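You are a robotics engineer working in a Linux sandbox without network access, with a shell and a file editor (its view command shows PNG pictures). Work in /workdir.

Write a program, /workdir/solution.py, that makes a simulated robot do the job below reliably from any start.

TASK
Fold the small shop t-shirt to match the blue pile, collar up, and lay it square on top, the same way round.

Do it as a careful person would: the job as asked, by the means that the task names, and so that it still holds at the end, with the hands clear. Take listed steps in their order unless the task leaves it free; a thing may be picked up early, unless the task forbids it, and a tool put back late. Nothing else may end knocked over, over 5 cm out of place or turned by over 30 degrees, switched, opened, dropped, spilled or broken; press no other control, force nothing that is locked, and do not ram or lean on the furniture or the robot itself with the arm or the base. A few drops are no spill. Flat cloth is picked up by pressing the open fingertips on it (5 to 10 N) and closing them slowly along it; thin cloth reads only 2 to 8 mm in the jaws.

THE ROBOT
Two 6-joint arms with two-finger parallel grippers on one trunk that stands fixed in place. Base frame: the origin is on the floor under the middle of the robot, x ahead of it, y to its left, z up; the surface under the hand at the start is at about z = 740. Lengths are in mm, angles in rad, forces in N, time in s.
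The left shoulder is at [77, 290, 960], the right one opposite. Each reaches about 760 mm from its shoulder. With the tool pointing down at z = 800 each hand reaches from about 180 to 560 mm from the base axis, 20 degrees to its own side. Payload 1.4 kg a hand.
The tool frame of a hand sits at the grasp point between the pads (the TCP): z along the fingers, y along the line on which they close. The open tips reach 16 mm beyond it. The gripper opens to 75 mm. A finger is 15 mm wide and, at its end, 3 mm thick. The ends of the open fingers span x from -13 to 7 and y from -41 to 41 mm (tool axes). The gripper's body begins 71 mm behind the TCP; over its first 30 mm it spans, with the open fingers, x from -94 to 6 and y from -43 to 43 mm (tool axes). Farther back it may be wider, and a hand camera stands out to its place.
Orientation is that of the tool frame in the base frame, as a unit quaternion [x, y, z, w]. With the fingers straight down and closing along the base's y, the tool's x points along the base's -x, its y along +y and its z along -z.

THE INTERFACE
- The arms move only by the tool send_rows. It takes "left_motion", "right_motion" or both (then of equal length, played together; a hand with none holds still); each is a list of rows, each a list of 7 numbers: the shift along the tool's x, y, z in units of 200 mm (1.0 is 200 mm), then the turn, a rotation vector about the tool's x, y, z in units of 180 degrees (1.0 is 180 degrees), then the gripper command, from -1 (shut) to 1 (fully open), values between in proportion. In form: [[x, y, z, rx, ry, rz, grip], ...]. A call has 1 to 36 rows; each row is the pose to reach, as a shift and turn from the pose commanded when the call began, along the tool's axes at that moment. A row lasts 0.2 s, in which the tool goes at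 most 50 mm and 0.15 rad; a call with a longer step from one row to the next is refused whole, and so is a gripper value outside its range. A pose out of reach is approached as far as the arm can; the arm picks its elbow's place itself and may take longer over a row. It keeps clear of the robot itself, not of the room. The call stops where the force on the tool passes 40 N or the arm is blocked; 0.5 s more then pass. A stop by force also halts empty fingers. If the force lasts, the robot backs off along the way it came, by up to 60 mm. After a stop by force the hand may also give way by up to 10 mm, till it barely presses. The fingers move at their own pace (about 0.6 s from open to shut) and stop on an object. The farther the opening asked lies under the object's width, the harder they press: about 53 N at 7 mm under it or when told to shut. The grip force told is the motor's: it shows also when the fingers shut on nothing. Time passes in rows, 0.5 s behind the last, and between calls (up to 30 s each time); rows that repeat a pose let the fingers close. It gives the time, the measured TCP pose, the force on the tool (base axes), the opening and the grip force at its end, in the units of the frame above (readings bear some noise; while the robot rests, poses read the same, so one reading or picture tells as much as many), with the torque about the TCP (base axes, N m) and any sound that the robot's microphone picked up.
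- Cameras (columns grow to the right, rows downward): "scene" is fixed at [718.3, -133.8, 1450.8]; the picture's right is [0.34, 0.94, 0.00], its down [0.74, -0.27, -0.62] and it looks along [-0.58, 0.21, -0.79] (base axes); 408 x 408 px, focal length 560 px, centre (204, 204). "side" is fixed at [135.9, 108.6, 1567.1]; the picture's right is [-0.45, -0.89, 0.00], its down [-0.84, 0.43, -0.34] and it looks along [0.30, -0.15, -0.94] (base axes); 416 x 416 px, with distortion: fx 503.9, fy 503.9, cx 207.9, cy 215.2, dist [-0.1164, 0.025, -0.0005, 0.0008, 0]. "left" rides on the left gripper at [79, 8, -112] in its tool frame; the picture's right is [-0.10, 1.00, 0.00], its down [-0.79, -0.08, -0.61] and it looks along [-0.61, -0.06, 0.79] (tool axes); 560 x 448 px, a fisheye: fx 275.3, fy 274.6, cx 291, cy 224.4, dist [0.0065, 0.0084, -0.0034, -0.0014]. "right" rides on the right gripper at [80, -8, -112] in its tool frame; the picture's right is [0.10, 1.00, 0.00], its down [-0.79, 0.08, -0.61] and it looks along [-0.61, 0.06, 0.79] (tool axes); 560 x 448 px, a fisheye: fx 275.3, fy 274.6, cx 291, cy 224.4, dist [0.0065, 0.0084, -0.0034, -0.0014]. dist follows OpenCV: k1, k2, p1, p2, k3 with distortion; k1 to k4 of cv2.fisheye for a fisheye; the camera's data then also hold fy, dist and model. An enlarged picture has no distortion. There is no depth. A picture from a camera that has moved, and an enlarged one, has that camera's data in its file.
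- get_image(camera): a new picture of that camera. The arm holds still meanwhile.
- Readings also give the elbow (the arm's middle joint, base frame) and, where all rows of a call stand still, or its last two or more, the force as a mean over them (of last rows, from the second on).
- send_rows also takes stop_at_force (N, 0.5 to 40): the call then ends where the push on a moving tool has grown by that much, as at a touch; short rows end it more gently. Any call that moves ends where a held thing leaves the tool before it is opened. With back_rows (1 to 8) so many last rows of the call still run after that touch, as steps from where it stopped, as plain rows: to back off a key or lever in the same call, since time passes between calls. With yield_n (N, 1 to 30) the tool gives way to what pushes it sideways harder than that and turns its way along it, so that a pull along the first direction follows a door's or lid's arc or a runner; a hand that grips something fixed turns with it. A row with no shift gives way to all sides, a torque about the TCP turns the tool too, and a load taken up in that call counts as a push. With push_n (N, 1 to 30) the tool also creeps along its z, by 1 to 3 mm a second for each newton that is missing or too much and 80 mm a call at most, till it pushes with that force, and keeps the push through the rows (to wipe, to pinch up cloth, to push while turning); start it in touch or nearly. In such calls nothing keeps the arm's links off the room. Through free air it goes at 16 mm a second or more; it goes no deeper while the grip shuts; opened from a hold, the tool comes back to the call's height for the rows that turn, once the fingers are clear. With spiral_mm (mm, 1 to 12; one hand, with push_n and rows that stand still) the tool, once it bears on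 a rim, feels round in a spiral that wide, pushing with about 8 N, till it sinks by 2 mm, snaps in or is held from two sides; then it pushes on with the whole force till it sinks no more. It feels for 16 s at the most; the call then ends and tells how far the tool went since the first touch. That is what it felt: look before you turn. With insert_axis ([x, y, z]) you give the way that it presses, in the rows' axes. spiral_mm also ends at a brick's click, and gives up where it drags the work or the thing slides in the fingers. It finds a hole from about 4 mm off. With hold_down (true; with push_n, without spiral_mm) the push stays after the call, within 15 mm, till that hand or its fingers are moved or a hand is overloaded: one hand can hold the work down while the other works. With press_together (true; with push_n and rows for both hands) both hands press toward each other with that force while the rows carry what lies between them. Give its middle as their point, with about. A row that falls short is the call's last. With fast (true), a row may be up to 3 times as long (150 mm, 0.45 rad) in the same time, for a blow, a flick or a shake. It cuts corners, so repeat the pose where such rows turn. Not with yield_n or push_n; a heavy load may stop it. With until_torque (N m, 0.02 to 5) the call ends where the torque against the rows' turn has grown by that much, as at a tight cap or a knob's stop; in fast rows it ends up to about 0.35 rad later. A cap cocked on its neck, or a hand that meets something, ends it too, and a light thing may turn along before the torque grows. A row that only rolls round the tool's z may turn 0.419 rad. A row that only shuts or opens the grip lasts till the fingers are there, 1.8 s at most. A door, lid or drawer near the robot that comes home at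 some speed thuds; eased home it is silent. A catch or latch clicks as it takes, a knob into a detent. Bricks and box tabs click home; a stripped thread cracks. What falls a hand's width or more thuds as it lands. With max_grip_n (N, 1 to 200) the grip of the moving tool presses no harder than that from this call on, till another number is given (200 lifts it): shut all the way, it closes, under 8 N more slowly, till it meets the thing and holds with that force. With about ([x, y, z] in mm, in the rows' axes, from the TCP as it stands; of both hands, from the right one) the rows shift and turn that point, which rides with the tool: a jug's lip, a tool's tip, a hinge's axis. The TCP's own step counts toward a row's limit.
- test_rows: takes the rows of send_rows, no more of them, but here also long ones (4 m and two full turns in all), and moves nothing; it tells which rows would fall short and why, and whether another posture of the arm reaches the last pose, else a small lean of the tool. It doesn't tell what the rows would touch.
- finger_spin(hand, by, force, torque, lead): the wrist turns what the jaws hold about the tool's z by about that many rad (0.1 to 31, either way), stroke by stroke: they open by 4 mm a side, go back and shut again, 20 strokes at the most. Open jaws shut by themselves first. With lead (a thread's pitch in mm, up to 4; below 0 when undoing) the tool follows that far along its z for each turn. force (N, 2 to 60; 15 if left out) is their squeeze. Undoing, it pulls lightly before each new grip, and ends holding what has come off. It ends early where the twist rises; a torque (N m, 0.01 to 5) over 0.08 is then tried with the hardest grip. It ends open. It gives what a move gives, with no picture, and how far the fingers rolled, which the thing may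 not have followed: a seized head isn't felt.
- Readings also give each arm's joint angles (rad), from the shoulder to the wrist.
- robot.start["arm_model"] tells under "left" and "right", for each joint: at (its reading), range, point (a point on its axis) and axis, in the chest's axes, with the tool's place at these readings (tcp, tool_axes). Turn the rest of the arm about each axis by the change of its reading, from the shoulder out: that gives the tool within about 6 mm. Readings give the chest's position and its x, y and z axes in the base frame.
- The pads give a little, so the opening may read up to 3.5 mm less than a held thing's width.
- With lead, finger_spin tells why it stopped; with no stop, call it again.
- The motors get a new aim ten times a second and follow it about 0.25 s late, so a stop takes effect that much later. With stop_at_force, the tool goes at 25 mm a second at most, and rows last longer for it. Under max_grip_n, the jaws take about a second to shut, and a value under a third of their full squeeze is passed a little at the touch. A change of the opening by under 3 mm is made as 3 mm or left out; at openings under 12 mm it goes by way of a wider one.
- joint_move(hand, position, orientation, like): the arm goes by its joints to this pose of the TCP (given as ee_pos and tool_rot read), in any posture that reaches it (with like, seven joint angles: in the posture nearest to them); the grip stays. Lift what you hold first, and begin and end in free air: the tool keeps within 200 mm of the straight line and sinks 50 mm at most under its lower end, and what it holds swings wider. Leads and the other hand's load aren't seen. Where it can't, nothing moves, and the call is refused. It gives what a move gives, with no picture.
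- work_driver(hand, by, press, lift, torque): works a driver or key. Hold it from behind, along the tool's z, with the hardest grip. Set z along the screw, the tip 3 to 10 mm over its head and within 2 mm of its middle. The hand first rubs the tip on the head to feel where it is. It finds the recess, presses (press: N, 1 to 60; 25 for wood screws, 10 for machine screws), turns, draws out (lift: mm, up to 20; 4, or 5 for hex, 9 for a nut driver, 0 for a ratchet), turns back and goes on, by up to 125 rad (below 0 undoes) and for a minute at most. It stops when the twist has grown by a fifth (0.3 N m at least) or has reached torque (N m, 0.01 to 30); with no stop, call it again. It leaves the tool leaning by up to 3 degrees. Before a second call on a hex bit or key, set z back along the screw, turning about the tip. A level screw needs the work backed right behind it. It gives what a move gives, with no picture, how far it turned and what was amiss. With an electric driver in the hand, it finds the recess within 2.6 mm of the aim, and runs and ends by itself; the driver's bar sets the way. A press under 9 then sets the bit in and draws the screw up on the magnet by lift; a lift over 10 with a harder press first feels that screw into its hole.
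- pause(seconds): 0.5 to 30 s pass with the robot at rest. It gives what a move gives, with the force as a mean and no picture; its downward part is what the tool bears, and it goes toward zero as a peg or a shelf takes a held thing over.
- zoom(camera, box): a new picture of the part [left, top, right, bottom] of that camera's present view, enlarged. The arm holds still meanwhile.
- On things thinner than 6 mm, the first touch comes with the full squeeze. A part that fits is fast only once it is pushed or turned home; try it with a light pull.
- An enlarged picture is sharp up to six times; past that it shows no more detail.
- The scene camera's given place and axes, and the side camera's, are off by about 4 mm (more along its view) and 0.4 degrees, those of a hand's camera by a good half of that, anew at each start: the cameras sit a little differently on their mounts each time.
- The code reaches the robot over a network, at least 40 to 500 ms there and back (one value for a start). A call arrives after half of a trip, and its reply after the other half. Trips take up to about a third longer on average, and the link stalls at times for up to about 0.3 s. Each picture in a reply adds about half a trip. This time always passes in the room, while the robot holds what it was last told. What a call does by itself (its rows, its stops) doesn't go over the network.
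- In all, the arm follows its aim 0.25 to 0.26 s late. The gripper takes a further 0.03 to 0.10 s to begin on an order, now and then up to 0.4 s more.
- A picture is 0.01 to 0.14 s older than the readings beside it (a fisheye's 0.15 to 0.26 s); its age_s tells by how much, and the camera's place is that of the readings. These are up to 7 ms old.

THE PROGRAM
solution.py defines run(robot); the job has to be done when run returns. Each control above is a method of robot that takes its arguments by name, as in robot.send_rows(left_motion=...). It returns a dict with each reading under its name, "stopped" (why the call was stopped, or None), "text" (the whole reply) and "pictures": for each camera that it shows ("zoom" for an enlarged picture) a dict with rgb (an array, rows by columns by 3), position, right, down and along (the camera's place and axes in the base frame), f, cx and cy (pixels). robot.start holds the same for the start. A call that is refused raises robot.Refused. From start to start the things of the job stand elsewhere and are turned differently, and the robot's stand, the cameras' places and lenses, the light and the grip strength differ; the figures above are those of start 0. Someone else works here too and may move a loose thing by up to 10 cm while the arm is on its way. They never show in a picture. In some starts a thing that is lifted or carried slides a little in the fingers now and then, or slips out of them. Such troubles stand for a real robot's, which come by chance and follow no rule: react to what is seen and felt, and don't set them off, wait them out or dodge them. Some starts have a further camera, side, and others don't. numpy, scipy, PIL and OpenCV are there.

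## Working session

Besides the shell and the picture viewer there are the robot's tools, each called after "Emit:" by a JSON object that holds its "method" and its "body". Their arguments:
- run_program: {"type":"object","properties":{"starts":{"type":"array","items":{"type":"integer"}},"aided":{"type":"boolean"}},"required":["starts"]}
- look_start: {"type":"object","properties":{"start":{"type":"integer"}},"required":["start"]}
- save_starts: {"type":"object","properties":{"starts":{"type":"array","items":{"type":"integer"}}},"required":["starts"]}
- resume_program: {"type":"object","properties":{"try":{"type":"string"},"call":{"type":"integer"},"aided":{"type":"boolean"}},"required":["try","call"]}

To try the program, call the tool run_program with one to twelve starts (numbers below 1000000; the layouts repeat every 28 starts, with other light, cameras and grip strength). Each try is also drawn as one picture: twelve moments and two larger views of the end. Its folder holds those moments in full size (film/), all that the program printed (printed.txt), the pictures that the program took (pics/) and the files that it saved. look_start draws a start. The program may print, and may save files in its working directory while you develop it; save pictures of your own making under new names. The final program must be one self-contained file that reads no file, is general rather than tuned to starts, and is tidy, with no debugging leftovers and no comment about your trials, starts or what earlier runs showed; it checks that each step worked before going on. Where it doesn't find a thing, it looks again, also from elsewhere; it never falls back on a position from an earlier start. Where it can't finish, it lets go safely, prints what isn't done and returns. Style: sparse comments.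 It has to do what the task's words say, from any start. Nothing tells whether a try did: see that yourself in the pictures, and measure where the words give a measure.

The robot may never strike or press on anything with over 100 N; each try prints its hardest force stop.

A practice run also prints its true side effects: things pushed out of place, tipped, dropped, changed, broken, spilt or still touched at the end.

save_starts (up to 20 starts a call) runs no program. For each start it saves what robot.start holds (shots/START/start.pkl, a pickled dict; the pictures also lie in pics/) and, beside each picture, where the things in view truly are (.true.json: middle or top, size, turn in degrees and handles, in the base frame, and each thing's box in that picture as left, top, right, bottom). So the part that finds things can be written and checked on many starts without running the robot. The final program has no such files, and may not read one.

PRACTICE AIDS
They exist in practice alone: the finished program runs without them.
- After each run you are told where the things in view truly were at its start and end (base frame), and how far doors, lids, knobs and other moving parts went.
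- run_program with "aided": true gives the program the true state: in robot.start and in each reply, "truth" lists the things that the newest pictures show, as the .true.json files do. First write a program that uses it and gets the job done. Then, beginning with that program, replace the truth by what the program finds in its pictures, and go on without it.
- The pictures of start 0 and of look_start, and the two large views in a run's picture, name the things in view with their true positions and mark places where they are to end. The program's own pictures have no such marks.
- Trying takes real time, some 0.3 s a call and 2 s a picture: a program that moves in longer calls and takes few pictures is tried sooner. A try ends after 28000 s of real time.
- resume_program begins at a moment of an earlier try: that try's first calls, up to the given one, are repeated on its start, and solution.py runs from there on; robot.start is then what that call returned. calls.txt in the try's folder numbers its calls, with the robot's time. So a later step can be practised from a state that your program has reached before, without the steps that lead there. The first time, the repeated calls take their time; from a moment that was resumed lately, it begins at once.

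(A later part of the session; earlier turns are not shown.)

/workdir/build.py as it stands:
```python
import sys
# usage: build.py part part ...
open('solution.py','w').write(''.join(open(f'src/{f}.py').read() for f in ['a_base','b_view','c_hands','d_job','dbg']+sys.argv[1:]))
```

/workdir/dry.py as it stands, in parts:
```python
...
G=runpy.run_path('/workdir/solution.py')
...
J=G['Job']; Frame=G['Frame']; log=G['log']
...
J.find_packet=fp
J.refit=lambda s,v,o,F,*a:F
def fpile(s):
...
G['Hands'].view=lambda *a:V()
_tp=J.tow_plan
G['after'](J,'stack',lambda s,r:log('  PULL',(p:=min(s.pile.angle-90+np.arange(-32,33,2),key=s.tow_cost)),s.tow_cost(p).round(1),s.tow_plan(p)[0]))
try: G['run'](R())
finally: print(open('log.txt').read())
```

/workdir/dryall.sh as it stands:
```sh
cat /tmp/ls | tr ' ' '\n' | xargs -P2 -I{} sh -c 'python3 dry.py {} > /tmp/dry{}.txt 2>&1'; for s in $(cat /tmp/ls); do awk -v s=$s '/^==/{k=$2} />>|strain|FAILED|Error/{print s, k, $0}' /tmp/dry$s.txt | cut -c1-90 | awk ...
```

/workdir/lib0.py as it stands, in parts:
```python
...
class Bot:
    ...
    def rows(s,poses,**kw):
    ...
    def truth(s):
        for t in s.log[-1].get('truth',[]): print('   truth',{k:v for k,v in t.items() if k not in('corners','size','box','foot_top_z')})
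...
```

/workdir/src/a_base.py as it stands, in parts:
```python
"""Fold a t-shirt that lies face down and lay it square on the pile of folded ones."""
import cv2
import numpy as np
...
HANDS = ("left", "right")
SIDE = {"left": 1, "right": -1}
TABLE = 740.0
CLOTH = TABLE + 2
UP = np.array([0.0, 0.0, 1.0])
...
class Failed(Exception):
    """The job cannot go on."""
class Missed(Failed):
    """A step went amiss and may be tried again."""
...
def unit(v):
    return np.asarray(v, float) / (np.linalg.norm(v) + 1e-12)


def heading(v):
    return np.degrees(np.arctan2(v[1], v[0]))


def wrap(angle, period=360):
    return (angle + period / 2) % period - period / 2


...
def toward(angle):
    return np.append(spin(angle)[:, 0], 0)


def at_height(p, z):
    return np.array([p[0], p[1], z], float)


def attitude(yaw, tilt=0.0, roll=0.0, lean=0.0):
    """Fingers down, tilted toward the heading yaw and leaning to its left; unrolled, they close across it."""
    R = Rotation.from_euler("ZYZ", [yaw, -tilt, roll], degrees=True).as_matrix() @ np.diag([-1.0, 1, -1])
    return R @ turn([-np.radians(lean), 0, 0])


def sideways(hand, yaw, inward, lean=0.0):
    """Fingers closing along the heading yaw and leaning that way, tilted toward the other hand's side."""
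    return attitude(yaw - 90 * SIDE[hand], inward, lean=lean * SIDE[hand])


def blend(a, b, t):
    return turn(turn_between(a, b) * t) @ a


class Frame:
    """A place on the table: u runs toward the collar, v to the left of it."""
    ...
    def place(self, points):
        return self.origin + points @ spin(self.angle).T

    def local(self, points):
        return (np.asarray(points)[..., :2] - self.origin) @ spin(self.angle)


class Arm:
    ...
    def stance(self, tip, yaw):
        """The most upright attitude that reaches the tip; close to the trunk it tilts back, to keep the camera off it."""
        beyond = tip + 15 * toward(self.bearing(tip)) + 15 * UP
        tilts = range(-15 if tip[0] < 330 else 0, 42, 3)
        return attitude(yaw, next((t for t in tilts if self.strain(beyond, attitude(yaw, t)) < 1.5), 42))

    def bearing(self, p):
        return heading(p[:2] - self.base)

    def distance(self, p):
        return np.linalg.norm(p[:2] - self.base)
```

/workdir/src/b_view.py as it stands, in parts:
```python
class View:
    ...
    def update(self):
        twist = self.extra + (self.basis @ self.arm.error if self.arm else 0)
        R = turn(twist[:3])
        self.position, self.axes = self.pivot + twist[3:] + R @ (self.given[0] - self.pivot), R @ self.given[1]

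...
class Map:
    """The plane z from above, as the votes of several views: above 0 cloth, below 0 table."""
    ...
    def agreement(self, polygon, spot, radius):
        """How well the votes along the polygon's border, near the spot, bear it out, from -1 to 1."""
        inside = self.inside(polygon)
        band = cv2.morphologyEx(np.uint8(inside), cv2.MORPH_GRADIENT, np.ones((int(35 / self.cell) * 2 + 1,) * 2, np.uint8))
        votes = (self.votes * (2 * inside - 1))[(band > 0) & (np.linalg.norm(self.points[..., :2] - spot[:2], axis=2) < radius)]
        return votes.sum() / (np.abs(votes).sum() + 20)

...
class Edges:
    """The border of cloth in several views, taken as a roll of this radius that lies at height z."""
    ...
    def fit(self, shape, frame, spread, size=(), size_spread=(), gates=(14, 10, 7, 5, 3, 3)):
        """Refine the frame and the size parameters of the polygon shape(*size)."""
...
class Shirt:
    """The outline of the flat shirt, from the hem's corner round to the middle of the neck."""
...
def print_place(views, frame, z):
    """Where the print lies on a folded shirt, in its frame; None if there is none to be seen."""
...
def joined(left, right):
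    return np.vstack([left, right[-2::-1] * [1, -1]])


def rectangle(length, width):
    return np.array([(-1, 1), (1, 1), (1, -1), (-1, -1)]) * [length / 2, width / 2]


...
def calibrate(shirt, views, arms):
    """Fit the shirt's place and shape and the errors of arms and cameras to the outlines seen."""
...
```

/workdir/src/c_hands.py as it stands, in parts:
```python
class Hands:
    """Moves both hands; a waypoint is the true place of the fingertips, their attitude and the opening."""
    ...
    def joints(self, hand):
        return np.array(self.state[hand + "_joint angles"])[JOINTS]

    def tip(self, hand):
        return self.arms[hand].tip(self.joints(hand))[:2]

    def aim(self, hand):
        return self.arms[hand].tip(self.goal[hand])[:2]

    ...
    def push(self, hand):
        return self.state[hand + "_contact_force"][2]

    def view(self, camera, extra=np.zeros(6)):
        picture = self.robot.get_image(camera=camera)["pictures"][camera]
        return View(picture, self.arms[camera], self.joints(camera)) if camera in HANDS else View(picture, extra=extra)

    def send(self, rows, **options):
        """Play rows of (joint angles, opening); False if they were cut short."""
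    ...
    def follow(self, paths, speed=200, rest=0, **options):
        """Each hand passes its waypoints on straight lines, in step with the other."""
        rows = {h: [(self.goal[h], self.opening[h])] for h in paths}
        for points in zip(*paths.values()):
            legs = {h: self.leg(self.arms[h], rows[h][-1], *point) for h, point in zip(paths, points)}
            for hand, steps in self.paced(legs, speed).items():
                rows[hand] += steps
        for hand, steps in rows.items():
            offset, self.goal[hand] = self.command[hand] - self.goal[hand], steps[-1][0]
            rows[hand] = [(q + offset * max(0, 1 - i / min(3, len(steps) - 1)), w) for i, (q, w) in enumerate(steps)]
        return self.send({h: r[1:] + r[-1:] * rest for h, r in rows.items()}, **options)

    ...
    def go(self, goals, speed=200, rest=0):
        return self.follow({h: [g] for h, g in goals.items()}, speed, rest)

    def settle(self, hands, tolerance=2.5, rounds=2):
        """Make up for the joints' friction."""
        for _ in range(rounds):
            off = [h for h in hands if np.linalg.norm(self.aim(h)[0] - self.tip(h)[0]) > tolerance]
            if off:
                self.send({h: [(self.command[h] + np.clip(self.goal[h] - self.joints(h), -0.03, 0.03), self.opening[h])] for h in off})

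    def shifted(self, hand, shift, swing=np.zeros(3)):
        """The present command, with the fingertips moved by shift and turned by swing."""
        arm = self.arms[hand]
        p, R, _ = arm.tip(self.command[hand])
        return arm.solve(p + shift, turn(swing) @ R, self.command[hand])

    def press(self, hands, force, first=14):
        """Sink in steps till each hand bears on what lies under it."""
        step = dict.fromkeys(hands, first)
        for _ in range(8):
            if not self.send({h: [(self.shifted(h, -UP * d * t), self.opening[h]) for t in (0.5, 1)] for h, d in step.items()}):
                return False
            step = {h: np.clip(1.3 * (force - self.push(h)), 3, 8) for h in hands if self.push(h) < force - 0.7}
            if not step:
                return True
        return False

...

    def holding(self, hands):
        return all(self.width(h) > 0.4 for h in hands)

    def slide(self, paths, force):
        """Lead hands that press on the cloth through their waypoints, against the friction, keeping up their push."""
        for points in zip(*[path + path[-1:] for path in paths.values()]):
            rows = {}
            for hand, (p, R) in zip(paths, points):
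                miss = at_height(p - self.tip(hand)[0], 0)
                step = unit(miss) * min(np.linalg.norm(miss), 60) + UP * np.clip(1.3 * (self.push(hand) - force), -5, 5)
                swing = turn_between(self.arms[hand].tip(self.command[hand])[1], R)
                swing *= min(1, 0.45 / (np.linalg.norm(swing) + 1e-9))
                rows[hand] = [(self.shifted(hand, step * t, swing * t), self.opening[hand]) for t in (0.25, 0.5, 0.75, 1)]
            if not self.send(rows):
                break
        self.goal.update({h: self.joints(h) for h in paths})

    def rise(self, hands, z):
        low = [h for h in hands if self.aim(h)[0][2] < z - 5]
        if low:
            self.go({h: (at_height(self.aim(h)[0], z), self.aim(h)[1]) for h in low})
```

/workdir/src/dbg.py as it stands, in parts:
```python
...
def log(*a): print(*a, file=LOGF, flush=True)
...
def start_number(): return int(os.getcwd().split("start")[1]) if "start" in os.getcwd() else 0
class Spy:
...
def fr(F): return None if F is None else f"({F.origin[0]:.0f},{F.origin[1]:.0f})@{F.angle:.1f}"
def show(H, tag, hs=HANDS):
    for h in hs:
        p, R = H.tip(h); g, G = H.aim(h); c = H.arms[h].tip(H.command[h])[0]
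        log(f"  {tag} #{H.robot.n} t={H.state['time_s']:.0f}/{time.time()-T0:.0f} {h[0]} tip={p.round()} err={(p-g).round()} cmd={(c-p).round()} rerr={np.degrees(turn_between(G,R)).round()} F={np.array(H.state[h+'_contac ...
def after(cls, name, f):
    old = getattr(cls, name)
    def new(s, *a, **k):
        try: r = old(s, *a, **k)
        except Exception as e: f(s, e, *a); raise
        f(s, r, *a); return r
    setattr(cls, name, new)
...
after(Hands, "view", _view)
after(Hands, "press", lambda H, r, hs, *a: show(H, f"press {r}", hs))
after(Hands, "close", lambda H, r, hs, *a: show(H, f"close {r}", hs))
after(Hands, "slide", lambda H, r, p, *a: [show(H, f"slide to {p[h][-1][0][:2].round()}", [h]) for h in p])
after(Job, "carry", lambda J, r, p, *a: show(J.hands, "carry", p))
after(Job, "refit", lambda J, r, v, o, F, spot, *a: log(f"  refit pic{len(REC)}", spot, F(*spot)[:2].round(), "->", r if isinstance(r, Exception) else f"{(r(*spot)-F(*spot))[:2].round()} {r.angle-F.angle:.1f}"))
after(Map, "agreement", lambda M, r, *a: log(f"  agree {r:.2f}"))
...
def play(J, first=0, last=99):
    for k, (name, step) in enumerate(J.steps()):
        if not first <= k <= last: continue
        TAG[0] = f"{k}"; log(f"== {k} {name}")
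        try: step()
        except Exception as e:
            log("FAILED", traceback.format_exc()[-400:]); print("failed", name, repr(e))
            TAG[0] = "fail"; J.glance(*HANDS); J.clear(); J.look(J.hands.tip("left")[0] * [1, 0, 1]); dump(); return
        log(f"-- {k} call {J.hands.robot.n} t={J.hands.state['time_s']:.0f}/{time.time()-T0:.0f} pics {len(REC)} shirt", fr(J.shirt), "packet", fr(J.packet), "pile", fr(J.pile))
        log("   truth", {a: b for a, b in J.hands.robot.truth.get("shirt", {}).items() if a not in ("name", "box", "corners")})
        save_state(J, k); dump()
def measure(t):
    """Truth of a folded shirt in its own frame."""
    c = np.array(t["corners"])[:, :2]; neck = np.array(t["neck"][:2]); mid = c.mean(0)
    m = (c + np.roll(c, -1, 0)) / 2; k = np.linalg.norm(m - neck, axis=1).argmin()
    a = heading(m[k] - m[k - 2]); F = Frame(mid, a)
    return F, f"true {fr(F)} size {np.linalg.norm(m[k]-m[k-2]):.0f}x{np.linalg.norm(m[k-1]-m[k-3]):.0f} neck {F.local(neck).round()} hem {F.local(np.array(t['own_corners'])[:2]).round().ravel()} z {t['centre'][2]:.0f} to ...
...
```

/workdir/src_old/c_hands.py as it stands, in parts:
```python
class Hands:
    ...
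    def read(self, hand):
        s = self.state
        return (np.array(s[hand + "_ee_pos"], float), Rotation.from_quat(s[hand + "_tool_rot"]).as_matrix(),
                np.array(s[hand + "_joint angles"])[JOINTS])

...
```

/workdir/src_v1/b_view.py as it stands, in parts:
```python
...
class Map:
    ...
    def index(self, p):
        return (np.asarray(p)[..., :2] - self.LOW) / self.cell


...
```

View /workdir/v/t.png

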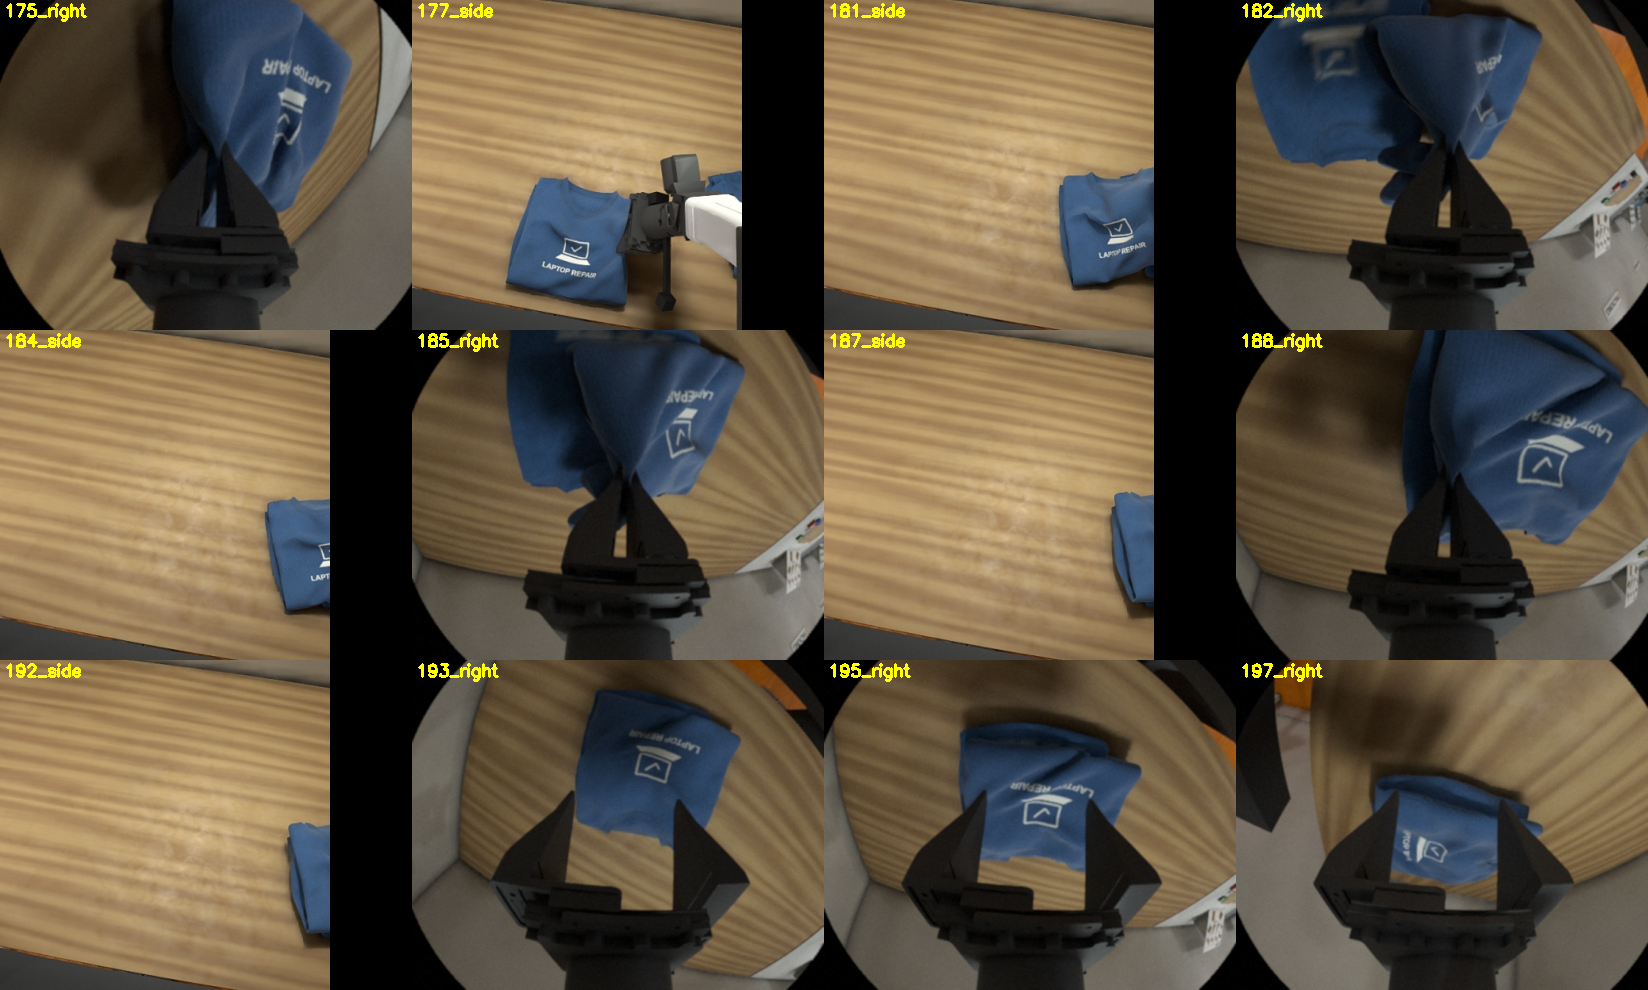

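```bash
cd /workdir; cp -r src src_v2; python3 - <<'E'
import re
s=open('src/c_hands.py').read()
s=s.replace('''        rows = {h: [(self.goal[h], self.opening[h])] for h in paths}
''','''        rows = {h: [(self.command[h], self.opening[h])] for h in paths}
''')
s=s.replace('''        for hand, steps in rows.items():
            offset, self.goal[hand] = self.command[hand] - self.goal[hand], steps[-1][0]
            rows[hand] = [(q + offset * max(0, 1 - i / min(3, len(steps) - 1)), w) for i, (q, w) in enumerate(steps)]
''','''        self.goal.update({h: r[-1][0] for h, r in rows.items()})
''')
a=s.index('    def press(self'); b=s.index('    def holding(')
s=s[:a]+'''    def give(self, hand):
        """How far the command lies under the fingertips."""
        return self.tip(hand)[0][2] - self.arms[hand].tip(self.command[hand])[0][2]

    def press(self, hands, force, first=14, deepest=22):
        """Sink in steps till each hand bears on what lies under it, by its force or by how far the arm has given way."""
        step = dict.fromkeys(hands, first)
        for _ in range(9):
            if not self.send({h: [(self.shifted(h, -UP * d * t), self.opening[h]) for t in (0.5, 1)] for h, d in step.items()}):
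                break
            step = {h: np.clip(1.5 * (force - self.push(h)), 4, 9) for h in hands if self.push(h) < force - 0.7 and self.give(h) < deepest}
            if not step:
                return
        raise Missed("the fingers did not come to rest on the cloth")

    def close(self, hands, drift=np.zeros(3)):
        """Shut the fingers slowly; True if each hand then holds something."""
        shares = np.minimum(np.arange(1, 9) / 6, 1)
        if not self.send({h: [(self.shifted(h, drift * t), self.opening[h] * (1 - t)) for t in shares] for h in hands}):
            self.send({h: [(self.shifted(h, -5 * UP), 0)] * 3 for h in hands})
        return self.holding(hands)

'''+s[b:]
s=s.replace('''        self.goal.update({h: self.joints(h) for h in paths})
''','''        ends = {h: self.tip(h) for h in paths}
        self.follow({h: [(p - self.give(h) * UP, R), (at_height(p, 850), R)] for h, (p, R) in ends.items()})
''')
s=s.replace('"""Lead hands that press on the cloth through their waypoints, against the friction, keeping up their push."""','"""Lead hands that press on the cloth through their waypoints, keeping up their push, and lift them."""')
s=s.replace("np.clip(1.3 * (self.push(hand) - force), -5, 5)","np.clip(1.3 * (self.push(hand) - force), self.give(hand) - 26, 5).clip(-5, 5)")
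open('src/c_hands.py','w').write(s)
E
cat > src/d_job.py <<'E'


# Half the shirt's outline with the hem's corner folded in, and with the whole side folded in.
TUCKED = np.array([(0, 98), (277, 152), (257, 186), (350, 265), (440, 164), (490, 70), (503, 56), (490, 35), (485, 0)], float)
STRIP = np.array([(0, 100), (250, 105), (470, 105), (490, 70), (503, 56), (490, 35), (485, 0)], float)
FOLDED = (226, 204)
PILE_TOP = TABLE + 41
# A towed packet pivots about a point this far behind its middle.
AXLE = 62

T = dict(corner=(25, 168), corner_to=(25, 48), sleeve=(327, 228), sleeve_to=(355, -8), sleeve_apex=110, sleeve_yaw=25, wipe=0,
         land=58, climb=880, beyond=18, drop=((85, 872, 10), (28, 830, 5)), last=(19, 5), depth=30)


def strip(left, right):
    """The outline of the shirt with both sides folded in, to these distances from its middle."""
    sides = (STRIP[:, 1] > 90)[:, None] * [0, 1]
    return joined(STRIP + sides * (left - 105), STRIP + sides * (right - 105))


class Job:
    """The steps of the job; self.shirt is the frame at the hem's middle, self.packet that of the folded shirt."""

    def __init__(self, robot):
        self.hands = Hands(robot)
        self.arms = self.hands.arms
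        self.mounts = {camera: np.zeros(6) for camera in robot.start["pictures"] if camera not in HANDS}
        self.halves = self.shirt = self.packet = self.size = self.pile = self.nearest = self.hem = None

    def outline(self):
        return joined(self.halves["left"], self.halves["right"])

    def glance(self, *hands):
        return [self.hands.view(h) for h in hands] + [self.hands.view(*mount) for mount in self.mounts.items()]

    def lookout(self, hand, centre, side=None, height=935):
        arm = self.arms[hand]
        p = at_height(centre, 0) + 150 * toward(90 * SIDE[hand] if side is None else side)
        p = at_height(arm.base, height) + toward(arm.bearing(p)) * np.clip(arm.distance(p), 260, 440)
        yaw = arm.bearing(p) + np.clip(wrap(heading(centre[:2] - p[:2]) - arm.bearing(p)), -105, 105)
        return p, attitude(yaw), 75

    def look(self, centre):
        self.hands.rise(HANDS, 850)
        self.hands.go({h: self.lookout(h, centre) for h in HANDS}, 240, rest=1)
        return self.glance(*HANDS)

    def rest(self, hand):
        return np.array([320, 430 * SIDE[hand], 930]), attitude(-30 * SIDE[hand]), 75

    def alone(self, hand, goal, rest=0):
        """Move one hand to its goal and the other out of its way."""
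        self.hands.rise(HANDS, 830)
        self.hands.go({h: goal if h == hand else self.rest(h) for h in HANDS}, 240, rest)

    def search(self, outline, guess, turns=24):
        """Look for the cloth near its last place, then round it: its rough frame, and the views."""
        centre, views = guess(*(outline.min(0) + outline.max(0)) / 2), []
        for shift in ((0, 0, 0), (-80, 150, 0), (80, -150, 0)):
            views += self.look(centre + shift)
            chart = Map(views, CLOTH, 6, self.pile.place(rectangle(290, 270)))
            frame, score = chart.search(outline, guess.angle + np.arange(-turns, turns + 1, 4))
            if score > 0.4:
                return frame, views
        raise Failed("the shirt is not to be seen")

    def find_shirt(self):
        frame, views = self.search(self.outline(), self.shirt)
        self.shirt = Edges(views, radius=2).fit(self.outline, frame, 20)[0]

    def find_packet(self):
        frame, views = self.search(rectangle(*FOLDED), self.packet, 40)
        self.packet, self.size = Edges(views, radius=7, least_slope=-1).fit(rectangle, frame, 20, FOLDED, (20, 20))

    def refit(self, views, shape, frame, spot, within, radius=0, size=()):
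        """The frame, and the size parameters of the outline shape(*size), as these views show them round the spot."""
        at = Frame(frame(*spot), frame.angle)
        edges = Edges(views, radius=radius, spot=at.origin, within=within)
        at, size = edges.fit(lambda *s: shape(*s) - spot, at, 20, size, [15] * len(size))
        frame = Frame(at(-spot[0], -spot[1]), at.angle)
        if Map(views, CLOTH + radius, 5).agreement(frame.place(shape(*size)), at.origin, within) < 0.5:
            raise Missed("the shirt is not where it was")
        return frame, size

    def survey(self):
        """Find the shirt and the pile, and calibrate arms and cameras on the shirt's outline."""
        H = self.hands
        views = [H.view(h) for h in HANDS]
        for p, yaw, tilt, roll in (((480, 150, 900), -20, 15, 20), ((400, 300, 950), 90, 0, 0),
                                   ((420, 250, 955), -5, 10, -70), ((300, 400, 930), 20, 0, -60)):
            H.go({h: (np.array(p) * [1, SIDE[h], 1], attitude(yaw * SIDE[h], tilt, roll * SIDE[h]), 20) for h in HANDS}, 240, rest=1)
            views += [H.view(h) for h in HANDS]
        fixed = {camera: H.view(camera) for camera in self.mounts}
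        views += fixed.values()
        frame, score = Map(views, CLOTH, 10).search(Shirt(None).outline(), range(-180, 180, 5))
        if score < 0.4:
            raise Missed("no flat shirt is to be seen")
        shirt = calibrate(Shirt(frame), views, self.arms)
        self.mounts = {camera: view.extra for camera, view in fixed.items()}
        self.shirt, self.halves = shirt.frame, dict.fromkeys(HANDS, shirt.half)
        covered = self.shirt.place(self.outline())
        self.pile, score = Map(views, PILE_TOP - 6, 8, covered).search(rectangle(244, 215), range(-90, 90, 6))
        if score < 0.25:
            raise Missed("no pile is to be seen")
        self.nearest = covered[:, 0].min() - 20

    def push_along(self, hand, spot, shift):
        """Press on the cloth with open fingers and slide it."""
        H, arm = self.hands, self.arms[hand]
        yaw = arm.bearing(spot + shift / 2)
        R = arm.stance(spot, yaw)
        self.alone(hand, (spot + 110 * UP, R, 50))
        H.go({hand: (spot + 18 * UP, R)})
        H.press([hand], 5)
        way = np.linspace(spot, spot + shift, int(np.linalg.norm(shift) / 45) + 2)[1:]
        H.slide({hand: [(p, arm.stance(p, yaw)) for p in way]}, 5)

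    def centre(self):
        """Bring the shirt to where both arms reach across it."""
        S, outline = self.shirt, self.outline()
        rim = S.place(np.concatenate([np.linspace(a, b, 8) for a, b in zip(outline, np.roll(outline, 1, 0))]))

        def farthest(shift):
            return max(self.arms[h].distance(S(350, -30 * SIDE[h]) + shift) for h in HANDS)

        def gap(shift):
            return np.linalg.norm(np.maximum(np.abs(self.pile.local(rim + shift[:2])) - [122, 112], 0), axis=1).min()
        if farthest(np.zeros(3)) < 645:
            return
        room = max(rim[:, 0].min() - self.nearest, 0)
        shifts = [np.array([-dx, dy, 0.0]) for dx in (0, room / 2, room) for dy in range(-160, 161, 10)]
        shift = min((s for s in shifts if gap(s) >= min(25, gap(np.zeros(3)))),
                    key=lambda s: max(farthest(s), 600) + 0.15 * np.linalg.norm(s))
        if np.linalg.norm(shift) < 25:
            return
        hand = "left" if shift[1] > 0 else "right"
        self.push_along(hand, S(255, 0) + 125 * unit(shift), shift)
        self.shirt = Frame(S.origin + shift[:2], S.angle)
        self.find_shirt()

    def pinch(self, goals, force):
        H = self.hands
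        H.go({h: (at_height(p - 4 * toward(self.arms[h].bearing(p)), TABLE + 20), R) for h, (p, R) in goals.items()})
        H.settle(goals, rounds=1)
        H.press(goals, force)
        if not H.close(goals):
            raise Missed("the fingers got no hold of the cloth")

    def carry(self, paths, speed=120, rest=0):
        if not self.hands.follow(paths, speed, rest) or not self.hands.holding(paths):
            raise Missed("the cloth slipped from the fingers")

    def flip(self, hand, spot, target, apex, swing=0, wipe=0):
        """Pinch the flat shirt at the spot and lay that over onto the target."""
        H, arm, S = self.hands, self.arms[hand], self.shirt
        spot, target = (np.array(p) * [1, SIDE[hand]] for p in (spot, target))
        Ra = arm.stance(S(*spot), S.angle)
        self.alone(hand, (S(*spot, 850), Ra, 36))
        H.go({hand: (S(*spot, TABLE + 45), Ra)}, rest=1)
        a, b = self.refit([H.view(hand)], self.outline, S, spot, 120)[0](*spot), S(*target)
        if np.linalg.norm(a - S(*spot)) > 35:
            raise Missed("the shirt is not where it was")
        Rb = arm.stance(b, S.angle - swing * SIDE[hand])
        self.pinch({hand: (a, Ra)}, 7)
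        self.carry({hand: [(at_height(a + (b - a) * (1 - np.cos(np.pi * t)) / 2, TABLE + 6 + apex * abs(np.sin(np.pi * t)) ** 1.3),
                            blend(Ra, Rb, t)) for t in np.arange(1, 9) / 8]})
        p = H.aim(hand)[0]
        away = p + (25 + wipe) * unit(b - a) + (-8 if wipe else 8) * UP
        H.follow({hand: [(p, Rb, 40), (p + (away - p) * UP, Rb), (away, Rb), (at_height(away, 835), Rb)]}, 120)

    def fold_corner(self, hand):
        self.flip(hand, T["corner"], T["corner_to"], 45)
        self.halves[hand] = TUCKED

    def fold_sleeve(self, hand):
        self.flip(hand, T["sleeve"], T["sleeve_to"], T["sleeve_apex"], T["sleeve_yaw"], T["wipe"])
        self.halves[hand] = STRIP
        self.find_shirt()

    def draw_near(self):
        """Slide the upper half toward the robot till both hands reach the shoulders from above."""
        self.hem = self.shirt.origin
        for _ in range(3):
            S = self.shirt

            def farthest(shift):
                return max(self.arms[h].distance(S(446, 84 * SIDE[h]) + shift) for h in HANDS)
            if farthest(np.zeros(3)) < 530:
                return
            shifts = [-length * toward(S.angle) for length in range(30, 260, 10)]
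            shift = min(shifts, key=lambda s: max(farthest(s), 512) + 0.2 * np.linalg.norm(s))
            self.push_along("right", S(max(225, 290 - S.origin[0] - shift[0]), 0), shift)
            self.shirt = Frame(S.origin + shift[:2], S.angle)
            self.find_shoulders()
        raise Failed("the shoulders stay out of reach")

    def find_shoulders(self):
        self.shirt = self.refit(self.look(self.shirt(400, 0)), strip, self.shirt, (420, 0), 170, 2, (105, 105))[0]

    def fold_down(self):
        """Lift the shoulders and lay them over onto the hem."""
        H, S = self.hands, self.shirt

        def both(F, u, z, lean, *opening):
            return {h: (F(u, apart * SIDE[h], TABLE + z), sideways(h, F.angle, 30, lean), *opening) for h in HANDS}

        def path(*points):
            return {h: [p[h] for p in points] for h in HANDS}
        H.rise(HANDS, 850)
        H.follow({h: [(S(430, 160 * SIDE[h], 880), sideways(h, S.angle, 30, 10), 62),
                      (S(446, 84 * SIDE[h], 800), sideways(h, S.angle, 35))] for h in HANDS}, 200, rest=1)
        S, widths = self.refit([H.view(h) for h in HANDS], strip, S, (446, 0), 160, 2, (105, 105))
        self.pinch({h: (S(446, (width - 21) * SIDE[h]), sideways(h, S.angle, 35)) for h, width in zip(HANDS, widths)}, 8)
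        apart, ahead = widths.mean() - 17, heading(S(446, 0)[:2] - self.hem)
        F = Frame(self.hem + toward(ahead)[:2] * max(0, 240 + 1.6 * abs(ahead) - self.hem[0]), ahead)
        u = F.local(S(446, 0))[0]
        self.carry(path(both(F, u + 5, 60, 15), both(F, max(u + 20, (u + 310) / 2), 160, 25), both(F, 305, 265, 35),
                        both(F, 235, 225, 15), both(F, 180, 165, 5)), rest=1)
        F = self.refit(self.glance(*HANDS), strip, F, (0, 0), 170, 2, (105, 105))[0]
        self.carry(path(both(F, 128, 100, 0), both(F, T["land"] + 20, 50, 0), both(F, T["land"], 16, 0)), rest=1)
        H.follow(path(both(F, T["land"], 16, 0, 30), both(F, T["land"] - 33, 18, -5), both(F, T["land"] - 40, 110, -5)), 120)
        self.packet = Frame(F(112, 0), F.angle + 180)

    def find_pile(self):
        H, views = self.hands, []
        for side in (110, 180, -90):
            self.alone("right", self.lookout("right", self.pile(0, 0), side, 930), rest=1)
            views.append(H.view("right"))
        frame, score = Map(views, PILE_TOP - 6, 6, self.packet.place(rectangle(290, 270))).search(rectangle(244, 215), range(-90, 90, 4))
        edges = Edges(views, PILE_TOP - 15, 6, 0.2)
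        frame = edges.fit(rectangle, frame, 30, FOLDED, (3, 3))[0]
        mark = print_place(views, frame, PILE_TOP - 2)
        if score < 0.3 or mark is None:
            raise Missed("the pile is not to be seen")
        frame = Frame(frame.origin, frame.angle + 90 * round(wrap(heading(-mark)) / 90))
        self.pile = edges.fit(rectangle, frame, 30, FOLDED, (3, 3))[0]

    def tow(self, start):
        """The frames that the packet passes when towed by its right side from start onto the pile, and the cost of that way."""
        P, t, best = self.pile, np.linspace(0, 1, 25), None
        a, b = start(0, AXLE)[:2], P(0, AXLE)[:2]
        edge = min(self.nearest, P.place(rectangle(*FOLDED))[:, 0].min() - 15)
        for share in (0.15, 0.25, 0.35, 0.5):
            span = np.linalg.norm(b - a)
            knots = np.array([a, start(0, AXLE - 0.3 * span)[:2], P(0, AXLE + share * span)[:2], b])
            axles = np.c_[(1 - t) ** 3, 3 * t * (1 - t) ** 2, 3 * t * t * (1 - t), t ** 3] @ knots
            angles = heading((np.c_[(1 - t) ** 2, 2 * t * (1 - t), t * t] @ np.diff(knots, axis=0)).T) + 90
            way = [Frame(Frame(p, angle)(0, -AXLE), angle) for p, angle in zip(axles, angles)]
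            bend = np.abs(wrap(np.diff(angles))) / np.linalg.norm(np.diff(axles, axis=0), axis=1)
            over = max(edge - F.place(rectangle(*self.size))[:, 0].min() for F in way)
            far = max(self.arms["right"].distance(F(0, -85)) for F in way) - 570
            cost = (np.max(bend * (1 + t[1:])) / 0.3) ** 2 + (max(over, 0) / 15) ** 2 + (max(far, 0) / 15) ** 2
            if best is None or cost < best[1]:
                best = way, cost
        return best

    def turn_round(self):
        """Press on the packet with both hands and turn it, stroke by stroke, till it is set to be towed to the pile."""
        H = self.hands
        self.find_packet()
        y = max(self.pile.origin[1] + 450, -30)
        stages = [Frame((x, y), self.pile.angle + a) for x in (390, 410, 430) for a in range(-60, 61, 5)]
        stage = min(stages, key=lambda F: self.tow(F)[1])
        for _ in range(6):
            K = self.packet
            missing = wrap(stage.angle - K.angle)
            if abs(missing) < 14:
                return
            strokes = np.ceil(abs(missing) / 64)
            by = missing / strokes + 8 * np.sign(missing)
            shift = (stage(0, 0) - K(0, 0)) / strokes
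            shift = unit(shift) * min(np.linalg.norm(shift), 45)
            radius = min((self.size / 2 - 32) / np.abs(toward(90 - by / 2 - K.angle)[:2]).clip(0.01))

            def pose(hand, t, z):
                a = 90 + by * (t - 0.5)
                p = K(0, 0) + shift * t + SIDE[hand] * (radius + 5 * min(1, 3 * t)) * toward(a)
                return at_height(p, z), attitude(a - 90, 5, lean=-15 * SIDE[hand])
            H.follow({h: [(*pose(h, 0, 850), 0), pose(h, 0, TABLE + 28)] for h in HANDS})
            H.settle(HANDS, rounds=1)
            H.press(HANDS, 6)
            H.slide({h: [pose(h, t, CLOTH) for t in np.arange(1, 6) / 5] for h in HANDS}, 6)
            self.packet = Frame(K(0, 0) + shift, K.angle + missing / strokes)
            self.find_packet()
        raise Failed("the folded shirt does not turn")

    def stack(self):
        """Take the packet by its side and draw it up onto the pile."""
        H, hand = self.hands, "right"
        K, side = self.packet, -self.size[1] / 2

        def before(K, z):
            R = attitude(K.angle + 4, lean=30)
            return K(0, side - 12, TABLE + z) + 25.5 * R[:, 1], R, 48
        self.alone(hand, before(K, 110))
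        H.go({hand: before(K, 50)}, rest=1)
        self.packet = K = self.refit([H.view(hand)], lambda: rectangle(*self.size), K, (0, side), 170, 7)[0]
        H.go({hand: before(K, 12)})
        H.settle([hand], rounds=1)
        H.press([hand], 3, 8, 14)
        H.send({hand: [(H.shifted(hand, (T["depth"] * toward(K.angle + 90) + 2 * UP) * t), 48) for t in np.arange(1, 5) / 4]})
        if not H.close([hand], -9 * UP):
            raise Missed("the fingers got no hold of the folded shirt")
        P, way = self.pile, self.tow(K)[0]
        places = np.array([F(0, side + 18) for F in way])
        left = np.r_[np.cumsum(np.linalg.norm(np.diff(places, axis=0), axis=1)[::-1])[::-1], 0]
        profile = np.array([(0, PILE_TOP + T["last"][0], T["last"][1]), *T["drop"][::-1], (180, T["climb"], 15), (250, T["climb"] - 15, 22), (330, 800, 30)])

        def pose(back):
            z, lean = (np.interp(back, profile[:, 0], column) for column in profile.T[1:])
            x, y, angle = (np.interp(-back, -left, column) for column in (*places.T[:2], [F.angle for F in way]))
            return np.array([x, y, z]) + T["beyond"] * toward(P.angle - 90) * max(0, 1 - back / 180), attitude(angle, 8, lean=lean)
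        self.carry({hand: [pose(back) for back in (*np.arange(left[0] - 15, 270, -50), 250)]}, rest=1)
        H.view(hand)
        self.carry({hand: [pose(back) for back in (215, 180, 130, *profile[2::-1, 0])]}, 100, rest=1)
        H.settle([hand], rounds=1)
        H.view(hand)
        p, R = H.tip(hand)
        away = p + 50 * toward(P.angle - 90)
        H.send({hand: [(H.command[hand], 30)] * 2})
        H.follow({hand: [(away, attitude(P.angle, 12)), (away + 90 * UP, attitude(P.angle, 12), 50)]}, 100)

    def check(self):
        for side in (-90, 180, 110):
            self.alone("right", self.lookout("right", self.pile(0, 0), side, 940), rest=1)
            self.hands.view("right")

    def clear(self):
        """Let go and lift both hands."""
        H = self.hands
        H.send({h: [(H.command[h], max(H.opening[h], 40))] * 3 for h in HANDS})
        H.rise(HANDS, 880)

    def steps(self):
        """Each step's name, the step, and how to get its bearings again after a miss."""
        sides = [(f"fold the {hand} {part} in", partial(step, hand), self.find_shirt)
                 for hand in HANDS[::-1] for part, step in (("side", self.fold_corner), ("sleeve", self.fold_sleeve))]
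        return [("find the shirt and the pile", self.survey, lambda: None),
                ("bring the shirt into reach", self.centre, self.find_shirt),
                *sides,
                ("draw the shoulders near", self.draw_near, self.find_shirt),
                ("fold the shirt in half", self.fold_down, self.find_shoulders),
                ("find the pile's collar", self.find_pile, lambda: None),
                ("turn the shirt round", self.turn_round, lambda: None),
                ("lay it on the pile", self.stack, self.find_packet),
                ("check it", self.check, lambda: None)]

    def attempt(self, step, recover):
        for tried in range(3):
            try:
                if tried:
                    self.clear()
                    recover()
                return step()
            except Missed as miss:
                reason = miss
        raise reason
E
sed -i 's/^import cv2$/from functools import partial\n\nimport cv2/' src/a_base.py
python3 - <<'E'
s=open('/workdir/src/dbg.py').read()
s=s.replace('for k, (name, step) in enumerate(J.steps()):','for k, (name, step, recover) in enumerate(J.steps()):').replace('try: step()','try: J.attempt(step, recover)')
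s=s.replace('''f"{(r(*spot)-F(*spot))[:2].round()} {r.angle-F.angle:.1f}"''','''f"{F.local(r[0](*spot)).round()-spot} {r[0].angle-F.angle:.1f} {r[1].round()}"''')
s=s.replace('''log("   truth", {a: b for a, b in J.hands.robot.truth.get("shirt", {}).items() if a not in ("name", "box", "corners")})''','''t = J.hands.robot.truth.get("shirt")
        if t and 3 <= k <= 5: log("   truth", t["top_z"], J.shirt.local(np.array(t["own_corners"] + [t["neck"]])).round().ravel())
        if t and k == 11: log("   FINAL", final(J.hands.robot.truth))''')
s=s.replace('after(Hands, "press", lambda H, r, hs, *a: show(H, f"press {r}", hs))','after(Hands, "press", lambda H, r, hs, *a: show(H, f"press {r or \'\'}", hs))\nafter(Job, "clear", lambda J, r: log("  CLEAR"))')
s=s.replace('''after(Hands, "slide", lambda H, r, p, *a: [show(H, f"slide to {p[h][-1][0][:2].round()}", [h]) for h in p])''','''after(Hands, "slide", lambda H, r, p, *a: log("  slide", [(p[h][-1][0][:2].round(), (H.aim(h)[0] - p[h][-1][0])[:2].round()) for h in p]))''')
s+='''
def final(tr):
    t, p = tr["shirt"], tr["pile1"]; P = Frame(p["centre"], p["yaw"] + 90); F, txt = measure(t); c = P.local(np.array(t["corners"]))
    return f"pile {fr(P)} off {P.local(F.origin).round()} turn {wrap(F.angle - P.angle):.0f} u {c[:,0].min():.0f}..{c[:,0].max():.0f} v {c[:,1].min():.0f}..{c[:,1].max():.0f} {txt}"
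'''
open('/workdir/src/dbg.py','w').write(s)
s=open('/workdir/dry.py').read()
s=s.replace("J.refit=lambda s,v,o,F,*a:F","J.refit=lambda s,v,o,F,sp,w,r=0,size=():(F,np.array(size))")
a=s.index("_tp=J.tow_plan"); b=s.index("try: G['run']")
s=s[:a]+"G['after'](J,'stack',lambda s,r:log('  TOW',G['fr'](s.packet),s.tow(s.packet)[1].round(1),np.round([F.angle for F in s.tow(s.packet)[0][::3]])))\n"+s[b:]
open('/workdir/dry.py','w').write(s)
E
cat > src/f1.py <<'E'

def run(robot):
    var = start_number() % 4
    T.update([dict(), dict(sleeve=(320, 230), sleeve_to=(350, -20)), dict(sleeve=(347, 249), sleeve_to=(378, -35)), dict(sleeve=(320, 230), sleeve_to=(350, -10), wipe=15)][var])
    log("variant", var)
    play(Job(Spy(robot)))
E
python3 build.py f1; time python3 dry.py 0 | cut -c1-150 | tail -40
```

```text
  close True #32 t=57/1 l tip=[512. 267. 742.] err=[  0.  -0. -18.] cmd=[-0.  0.  0.] rerr=[0. 0. 0.] F=[0. 0. 7.] w=2.5
  carry #33 t=62/1 l tip=[580.  38. 746.] err=[ 0.  0. -0.] cmd=[-0. -0.  0.] rerr=[0. 0. 0.] F=[0. 0. 4.] w=2.5
-- 5 call 36 t=69/1 pics 0 shirt (228,-8)@8.7 packet None pile (320,-361)@23.0
== 6 draw the shoulders near
  press  #40 t=74/2 r tip=[465.  28. 742.] err=[  0.   0. -18.] cmd=[-0. -0.  0.] rerr=[-0. -0. -0.] F=[0. 0. 7.] w=50.0
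  slide [(array([287.,   1.]), array([-0., -0.]))]
-- 6 call 48 t=88/2 pics 0 shirt (50,-35)@8.7 packet None pile (320,-361)@23.0
== 7 fold the shirt in half
  press  #52 t=94/2 l tip=[474. 117. 740.] err=[ -0.   0. -20.] cmd=[ 0. -0.  0.] rerr=[ 0.  0. -0.] F=[0. 0. 8.] w=62.0
  press  #52 t=94/2 r tip=[500. -53. 740.] err=[  0.   0. -20.] cmd=[-0. -0. -0.] rerr=[ 0. -0.  0.] F=[0. 0. 8.] w=62.0
  close True #53 t=96/2 l tip=[474. 117. 740.] err=[ -0.   0. -20.] cmd=[ 0. -0.  0.] rerr=[ 0.  0. -0.] F=[0. 0. 8.] w=2.5
  close True #53 t=96/2 r tip=[500. -53. 740.] err=[  0.   0. -20.] cmd=[-0. -0. -0.] rerr=[ 0. -0.  0.] F=[0. 0. 8.] w=2.5
  carry #54 t=101/2 l tip=[418. 110. 905.] err=[ 0.  0. -0.] cmd=[-0. -0.  0.] rerr=[ 0.  0. -0.] F=[0 0 0] w=2.5
  carry #54 t=101/2 r tip=[445. -64. 905.] err=[ 0. -0. -0.] cmd=[-0.  0.  0.] rerr=[ 0. -0.  0.] F=[0 0 0] w=2.5
  carry #55 t=104/2 l tip=[298.  92. 756.] err=[-0.  0. -0.] cmd=[ 0. -0.  0.] rerr=[ 0.  0. -0.] F=[0 0 0] w=2.5
  carry #55 t=104/2 r tip=[324. -82. 756.] err=[ 0.  0. -0.] cmd=[-0. -0.  0.] rerr=[ 0. -0.  0.] F=[0 0 0] w=2.5
-- 7 call 56 t=106/2 pics 0 shirt (50,-35)@8.7 packet (364,13)@188.7 pile (320,-361)@23.0
== 8 find the pile's collar
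-- 8 call 59 t=120/3 pics 0 shirt (50,-35)@8.7 packet (364,13)@188.7 pile (320,-361)@23.0
== 9 turn the shirt round
  press  #64 t=131/3 l tip=[404.  94. 741.] err=[ -0.   0. -27.] cmd=[ 0. -0.  0.] rerr=[ 0.  0. -0.] F=[0. 0. 8.] w=2.5
  press  #64 t=131/3 r tip=[324. -68. 741.] err=[  0.   0. -27.] cmd=[-0. -0.  0.] rerr=[ 0. -0.  0.] F=[0. 0. 8.] w=2.5
  slide [(array([330., 124.]), array([0., 0.])), (array([415., -47.]), array([-0., -0.]))]
  press  #76 t=155/4 l tip=[410. 114. 741.] err=[  0.   0. -27.] cmd=[-0. -0.  0.] rerr=[ 0.  0. -0.] F=[0. 0. 8.] w=2.5
  press  #76 t=155/4 r tip=[336. -37. 741.] err=[  0.   0. -27.] cmd=[-0. -0.  0.] rerr=[ 0. -0.  0.] F=[0. 0. 8.] w=2.5
  slide [(array([342., 144.]), array([-0.,  0.])), (array([421., -16.]), array([-0., -0.]))]
  press  #88 t=179/4 l tip=[426. 154. 741.] err=[  0.   0. -27.] cmd=[-0. -0.  0.] rerr=[ 0.  0. -0.] F=[0. 0. 8.] w=2.5
  press  #88 t=179/4 r tip=[337. -27. 741.] err=[  0.   0. -27.] cmd=[-0. -0.  0.] rerr=[ 0. -0. -0.] F=[0. 0. 8.] w=2.5
  slide [(array([343., 184.]), array([-0.,  0.])), (array([437.,  -6.]), array([-0., -0.]))]
-- 9 call 96 t=194/5 pics 0 shirt (50,-35)@8.7 packet (390,89)@323.0 pile (320,-361)@23.0
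== 10 lay it on the pile
  press  #102 t=204/5 r tip=[331.  13. 748.] err=[  0.   0. -17.] cmd=[-0. -0.  0.] rerr=[ 0. -0. -0.] F=[0. 0. 3.] w=48.0
  close True #104 t=208/5 r tip=[349.  37. 741.] err=[ 18.  24. -24.] cmd=[-0. -0.  0.] rerr=[ 0. -0. -0.] F=[0. 0. 8.] w=2.5
  carry #105 t=212/5 r tip=[ 251. -228.  864.] err=[-0.  0. -1.] cmd=[ 0. -0.  1.] rerr=[ 0. -0. -0.] F=[0 0 0] w=2.5
  carry #106 t=217/5 r tip=[ 361. -459.  799.] err=[-0.  0. -1.] cmd=[ 0. -0.  1.] rerr=[ 0. -0. -0.] F=[0 0 0] w=2.5
  TOW (390,89)@323.0 5.9 [-37. -34. -31. -27. -21. -14.  -4.   8.  23.]
-- 10 call 108 t=220/5 pics 0 shirt (50,-35)@8.7 packet (390,89)@323.0 pile (320,-361)@23.0
== 11 check it
-- 11 call 111 t=231/5 pics 0 shirt (50,-35)@8.7 packet (390,89)@323.0 pile (320,-361)@23.0

real	0m6.160s
user	0m5.787s
sys	0m0.118s
```

```bash
cd /workdir; sh dryall.sh 2>&1 | head -50; for s in $(cat /tmp/ls); do echo -n "$s "; grep TOW /tmp/dry$s.txt; done
```

```text
19 10   strain 22.1 [ 589. -179.  800.] q [  5.  68.  40.  58.  60. -27.]
19 10   strain 22.7 [ 604. -227.  811.] q [  0.  66.  40.  58.  61. -26.]
19 10   strain 21.1 [ 607. -293.  865.] q [ -5.  60.  40.  61.  66. -22.]
0   TOW (390,89)@323.0 5.9 [-37. -34. -31. -27. -21. -14.  -4.   8.  23.]
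1   TOW (390,-0)@350.0 0.4 [-10. -12. -12. -10.  -5.   1.   8.  14.  20.]
2   TOW (390,118)@326.0 4.5 [-34. -32. -29. -25. -20. -12.  -2.  11.  26.]
3   TOW (430,52)@36.0 1.2 [ 36.  36.  33.  27.  19.   9.  -2. -14. -24.]
5   TOW (390,90)@349.0 0.2 [-11. -14. -14. -13. -10.  -5.  -0.   5.   9.]
6   TOW (390,-16)@362.0 0.0 [ 2.  1.  0. -0. -1. -1. -2. -3. -3.]
7   TOW (430,50)@18.0 0.1 [18. 20. 22. 21. 20. 17. 14. 11.  8.]
8   TOW (430,-30)@362.0 0.0 [2. 2. 1. 1. 1. 1. 1. 2. 2.]
10   TOW (390,38)@356.0 0.1 [-4. -6. -6. -5. -3.  1.  4.  8. 11.]
11   TOW (430,11)@349.0 0.0 [-11. -11. -12. -12. -12. -12. -12. -11. -11.]
12   TOW (410,-2)@357.0 0.0 [-3. -2. -1. -1. -0.  0.  1.  2.  2.]
14   TOW (390,-18)@349.0 1.0 [-11. -16. -18. -16. -10.  -2.   9.  19.  29.]
15   TOW (430,49)@31.0 0.8 [ 31.  29.  25.  19.  11.   2.  -8. -16. -24.]
16   TOW (430,83)@22.0 0.1 [22. 17. 13.  9.  5.  2. -2. -5. -8.]
17   TOW (390,-22)@351.0 0.3 [ -9. -13. -14. -13. -10.  -5.   0.   6.  11.]
18   TOW (390,2)@313.0 1.9 [-47. -39. -31. -25. -18. -12.  -4.   4.  13.]
19   TOW (430,15)@42.0 1.4 [ 42.  43.  42.  37.  29.  19.   6.  -7. -18.]
21   TOW (390,119)@326.0 0.4 [-34. -28. -22. -18. -13.  -8.  -4.   1.   6.]
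22   TOW (430,-5)@356.0 0.0 [ -4.  -7.  -9. -11. -13. -14. -16. -18. -19.]
23   TOW (390,-30)@316.0 1.1 [-44. -35. -28. -21. -15.  -8.  -1.   7.  16.]
24   TOW (390,72)@349.0 0.2 [-11. -13. -14. -12.  -9.  -5.   0.   5.   9.]
26   TOW (430,-30)@363.0 0.1 [  3.   5.   5.   3.  -0.  -4.  -9. -13. -17.]
```

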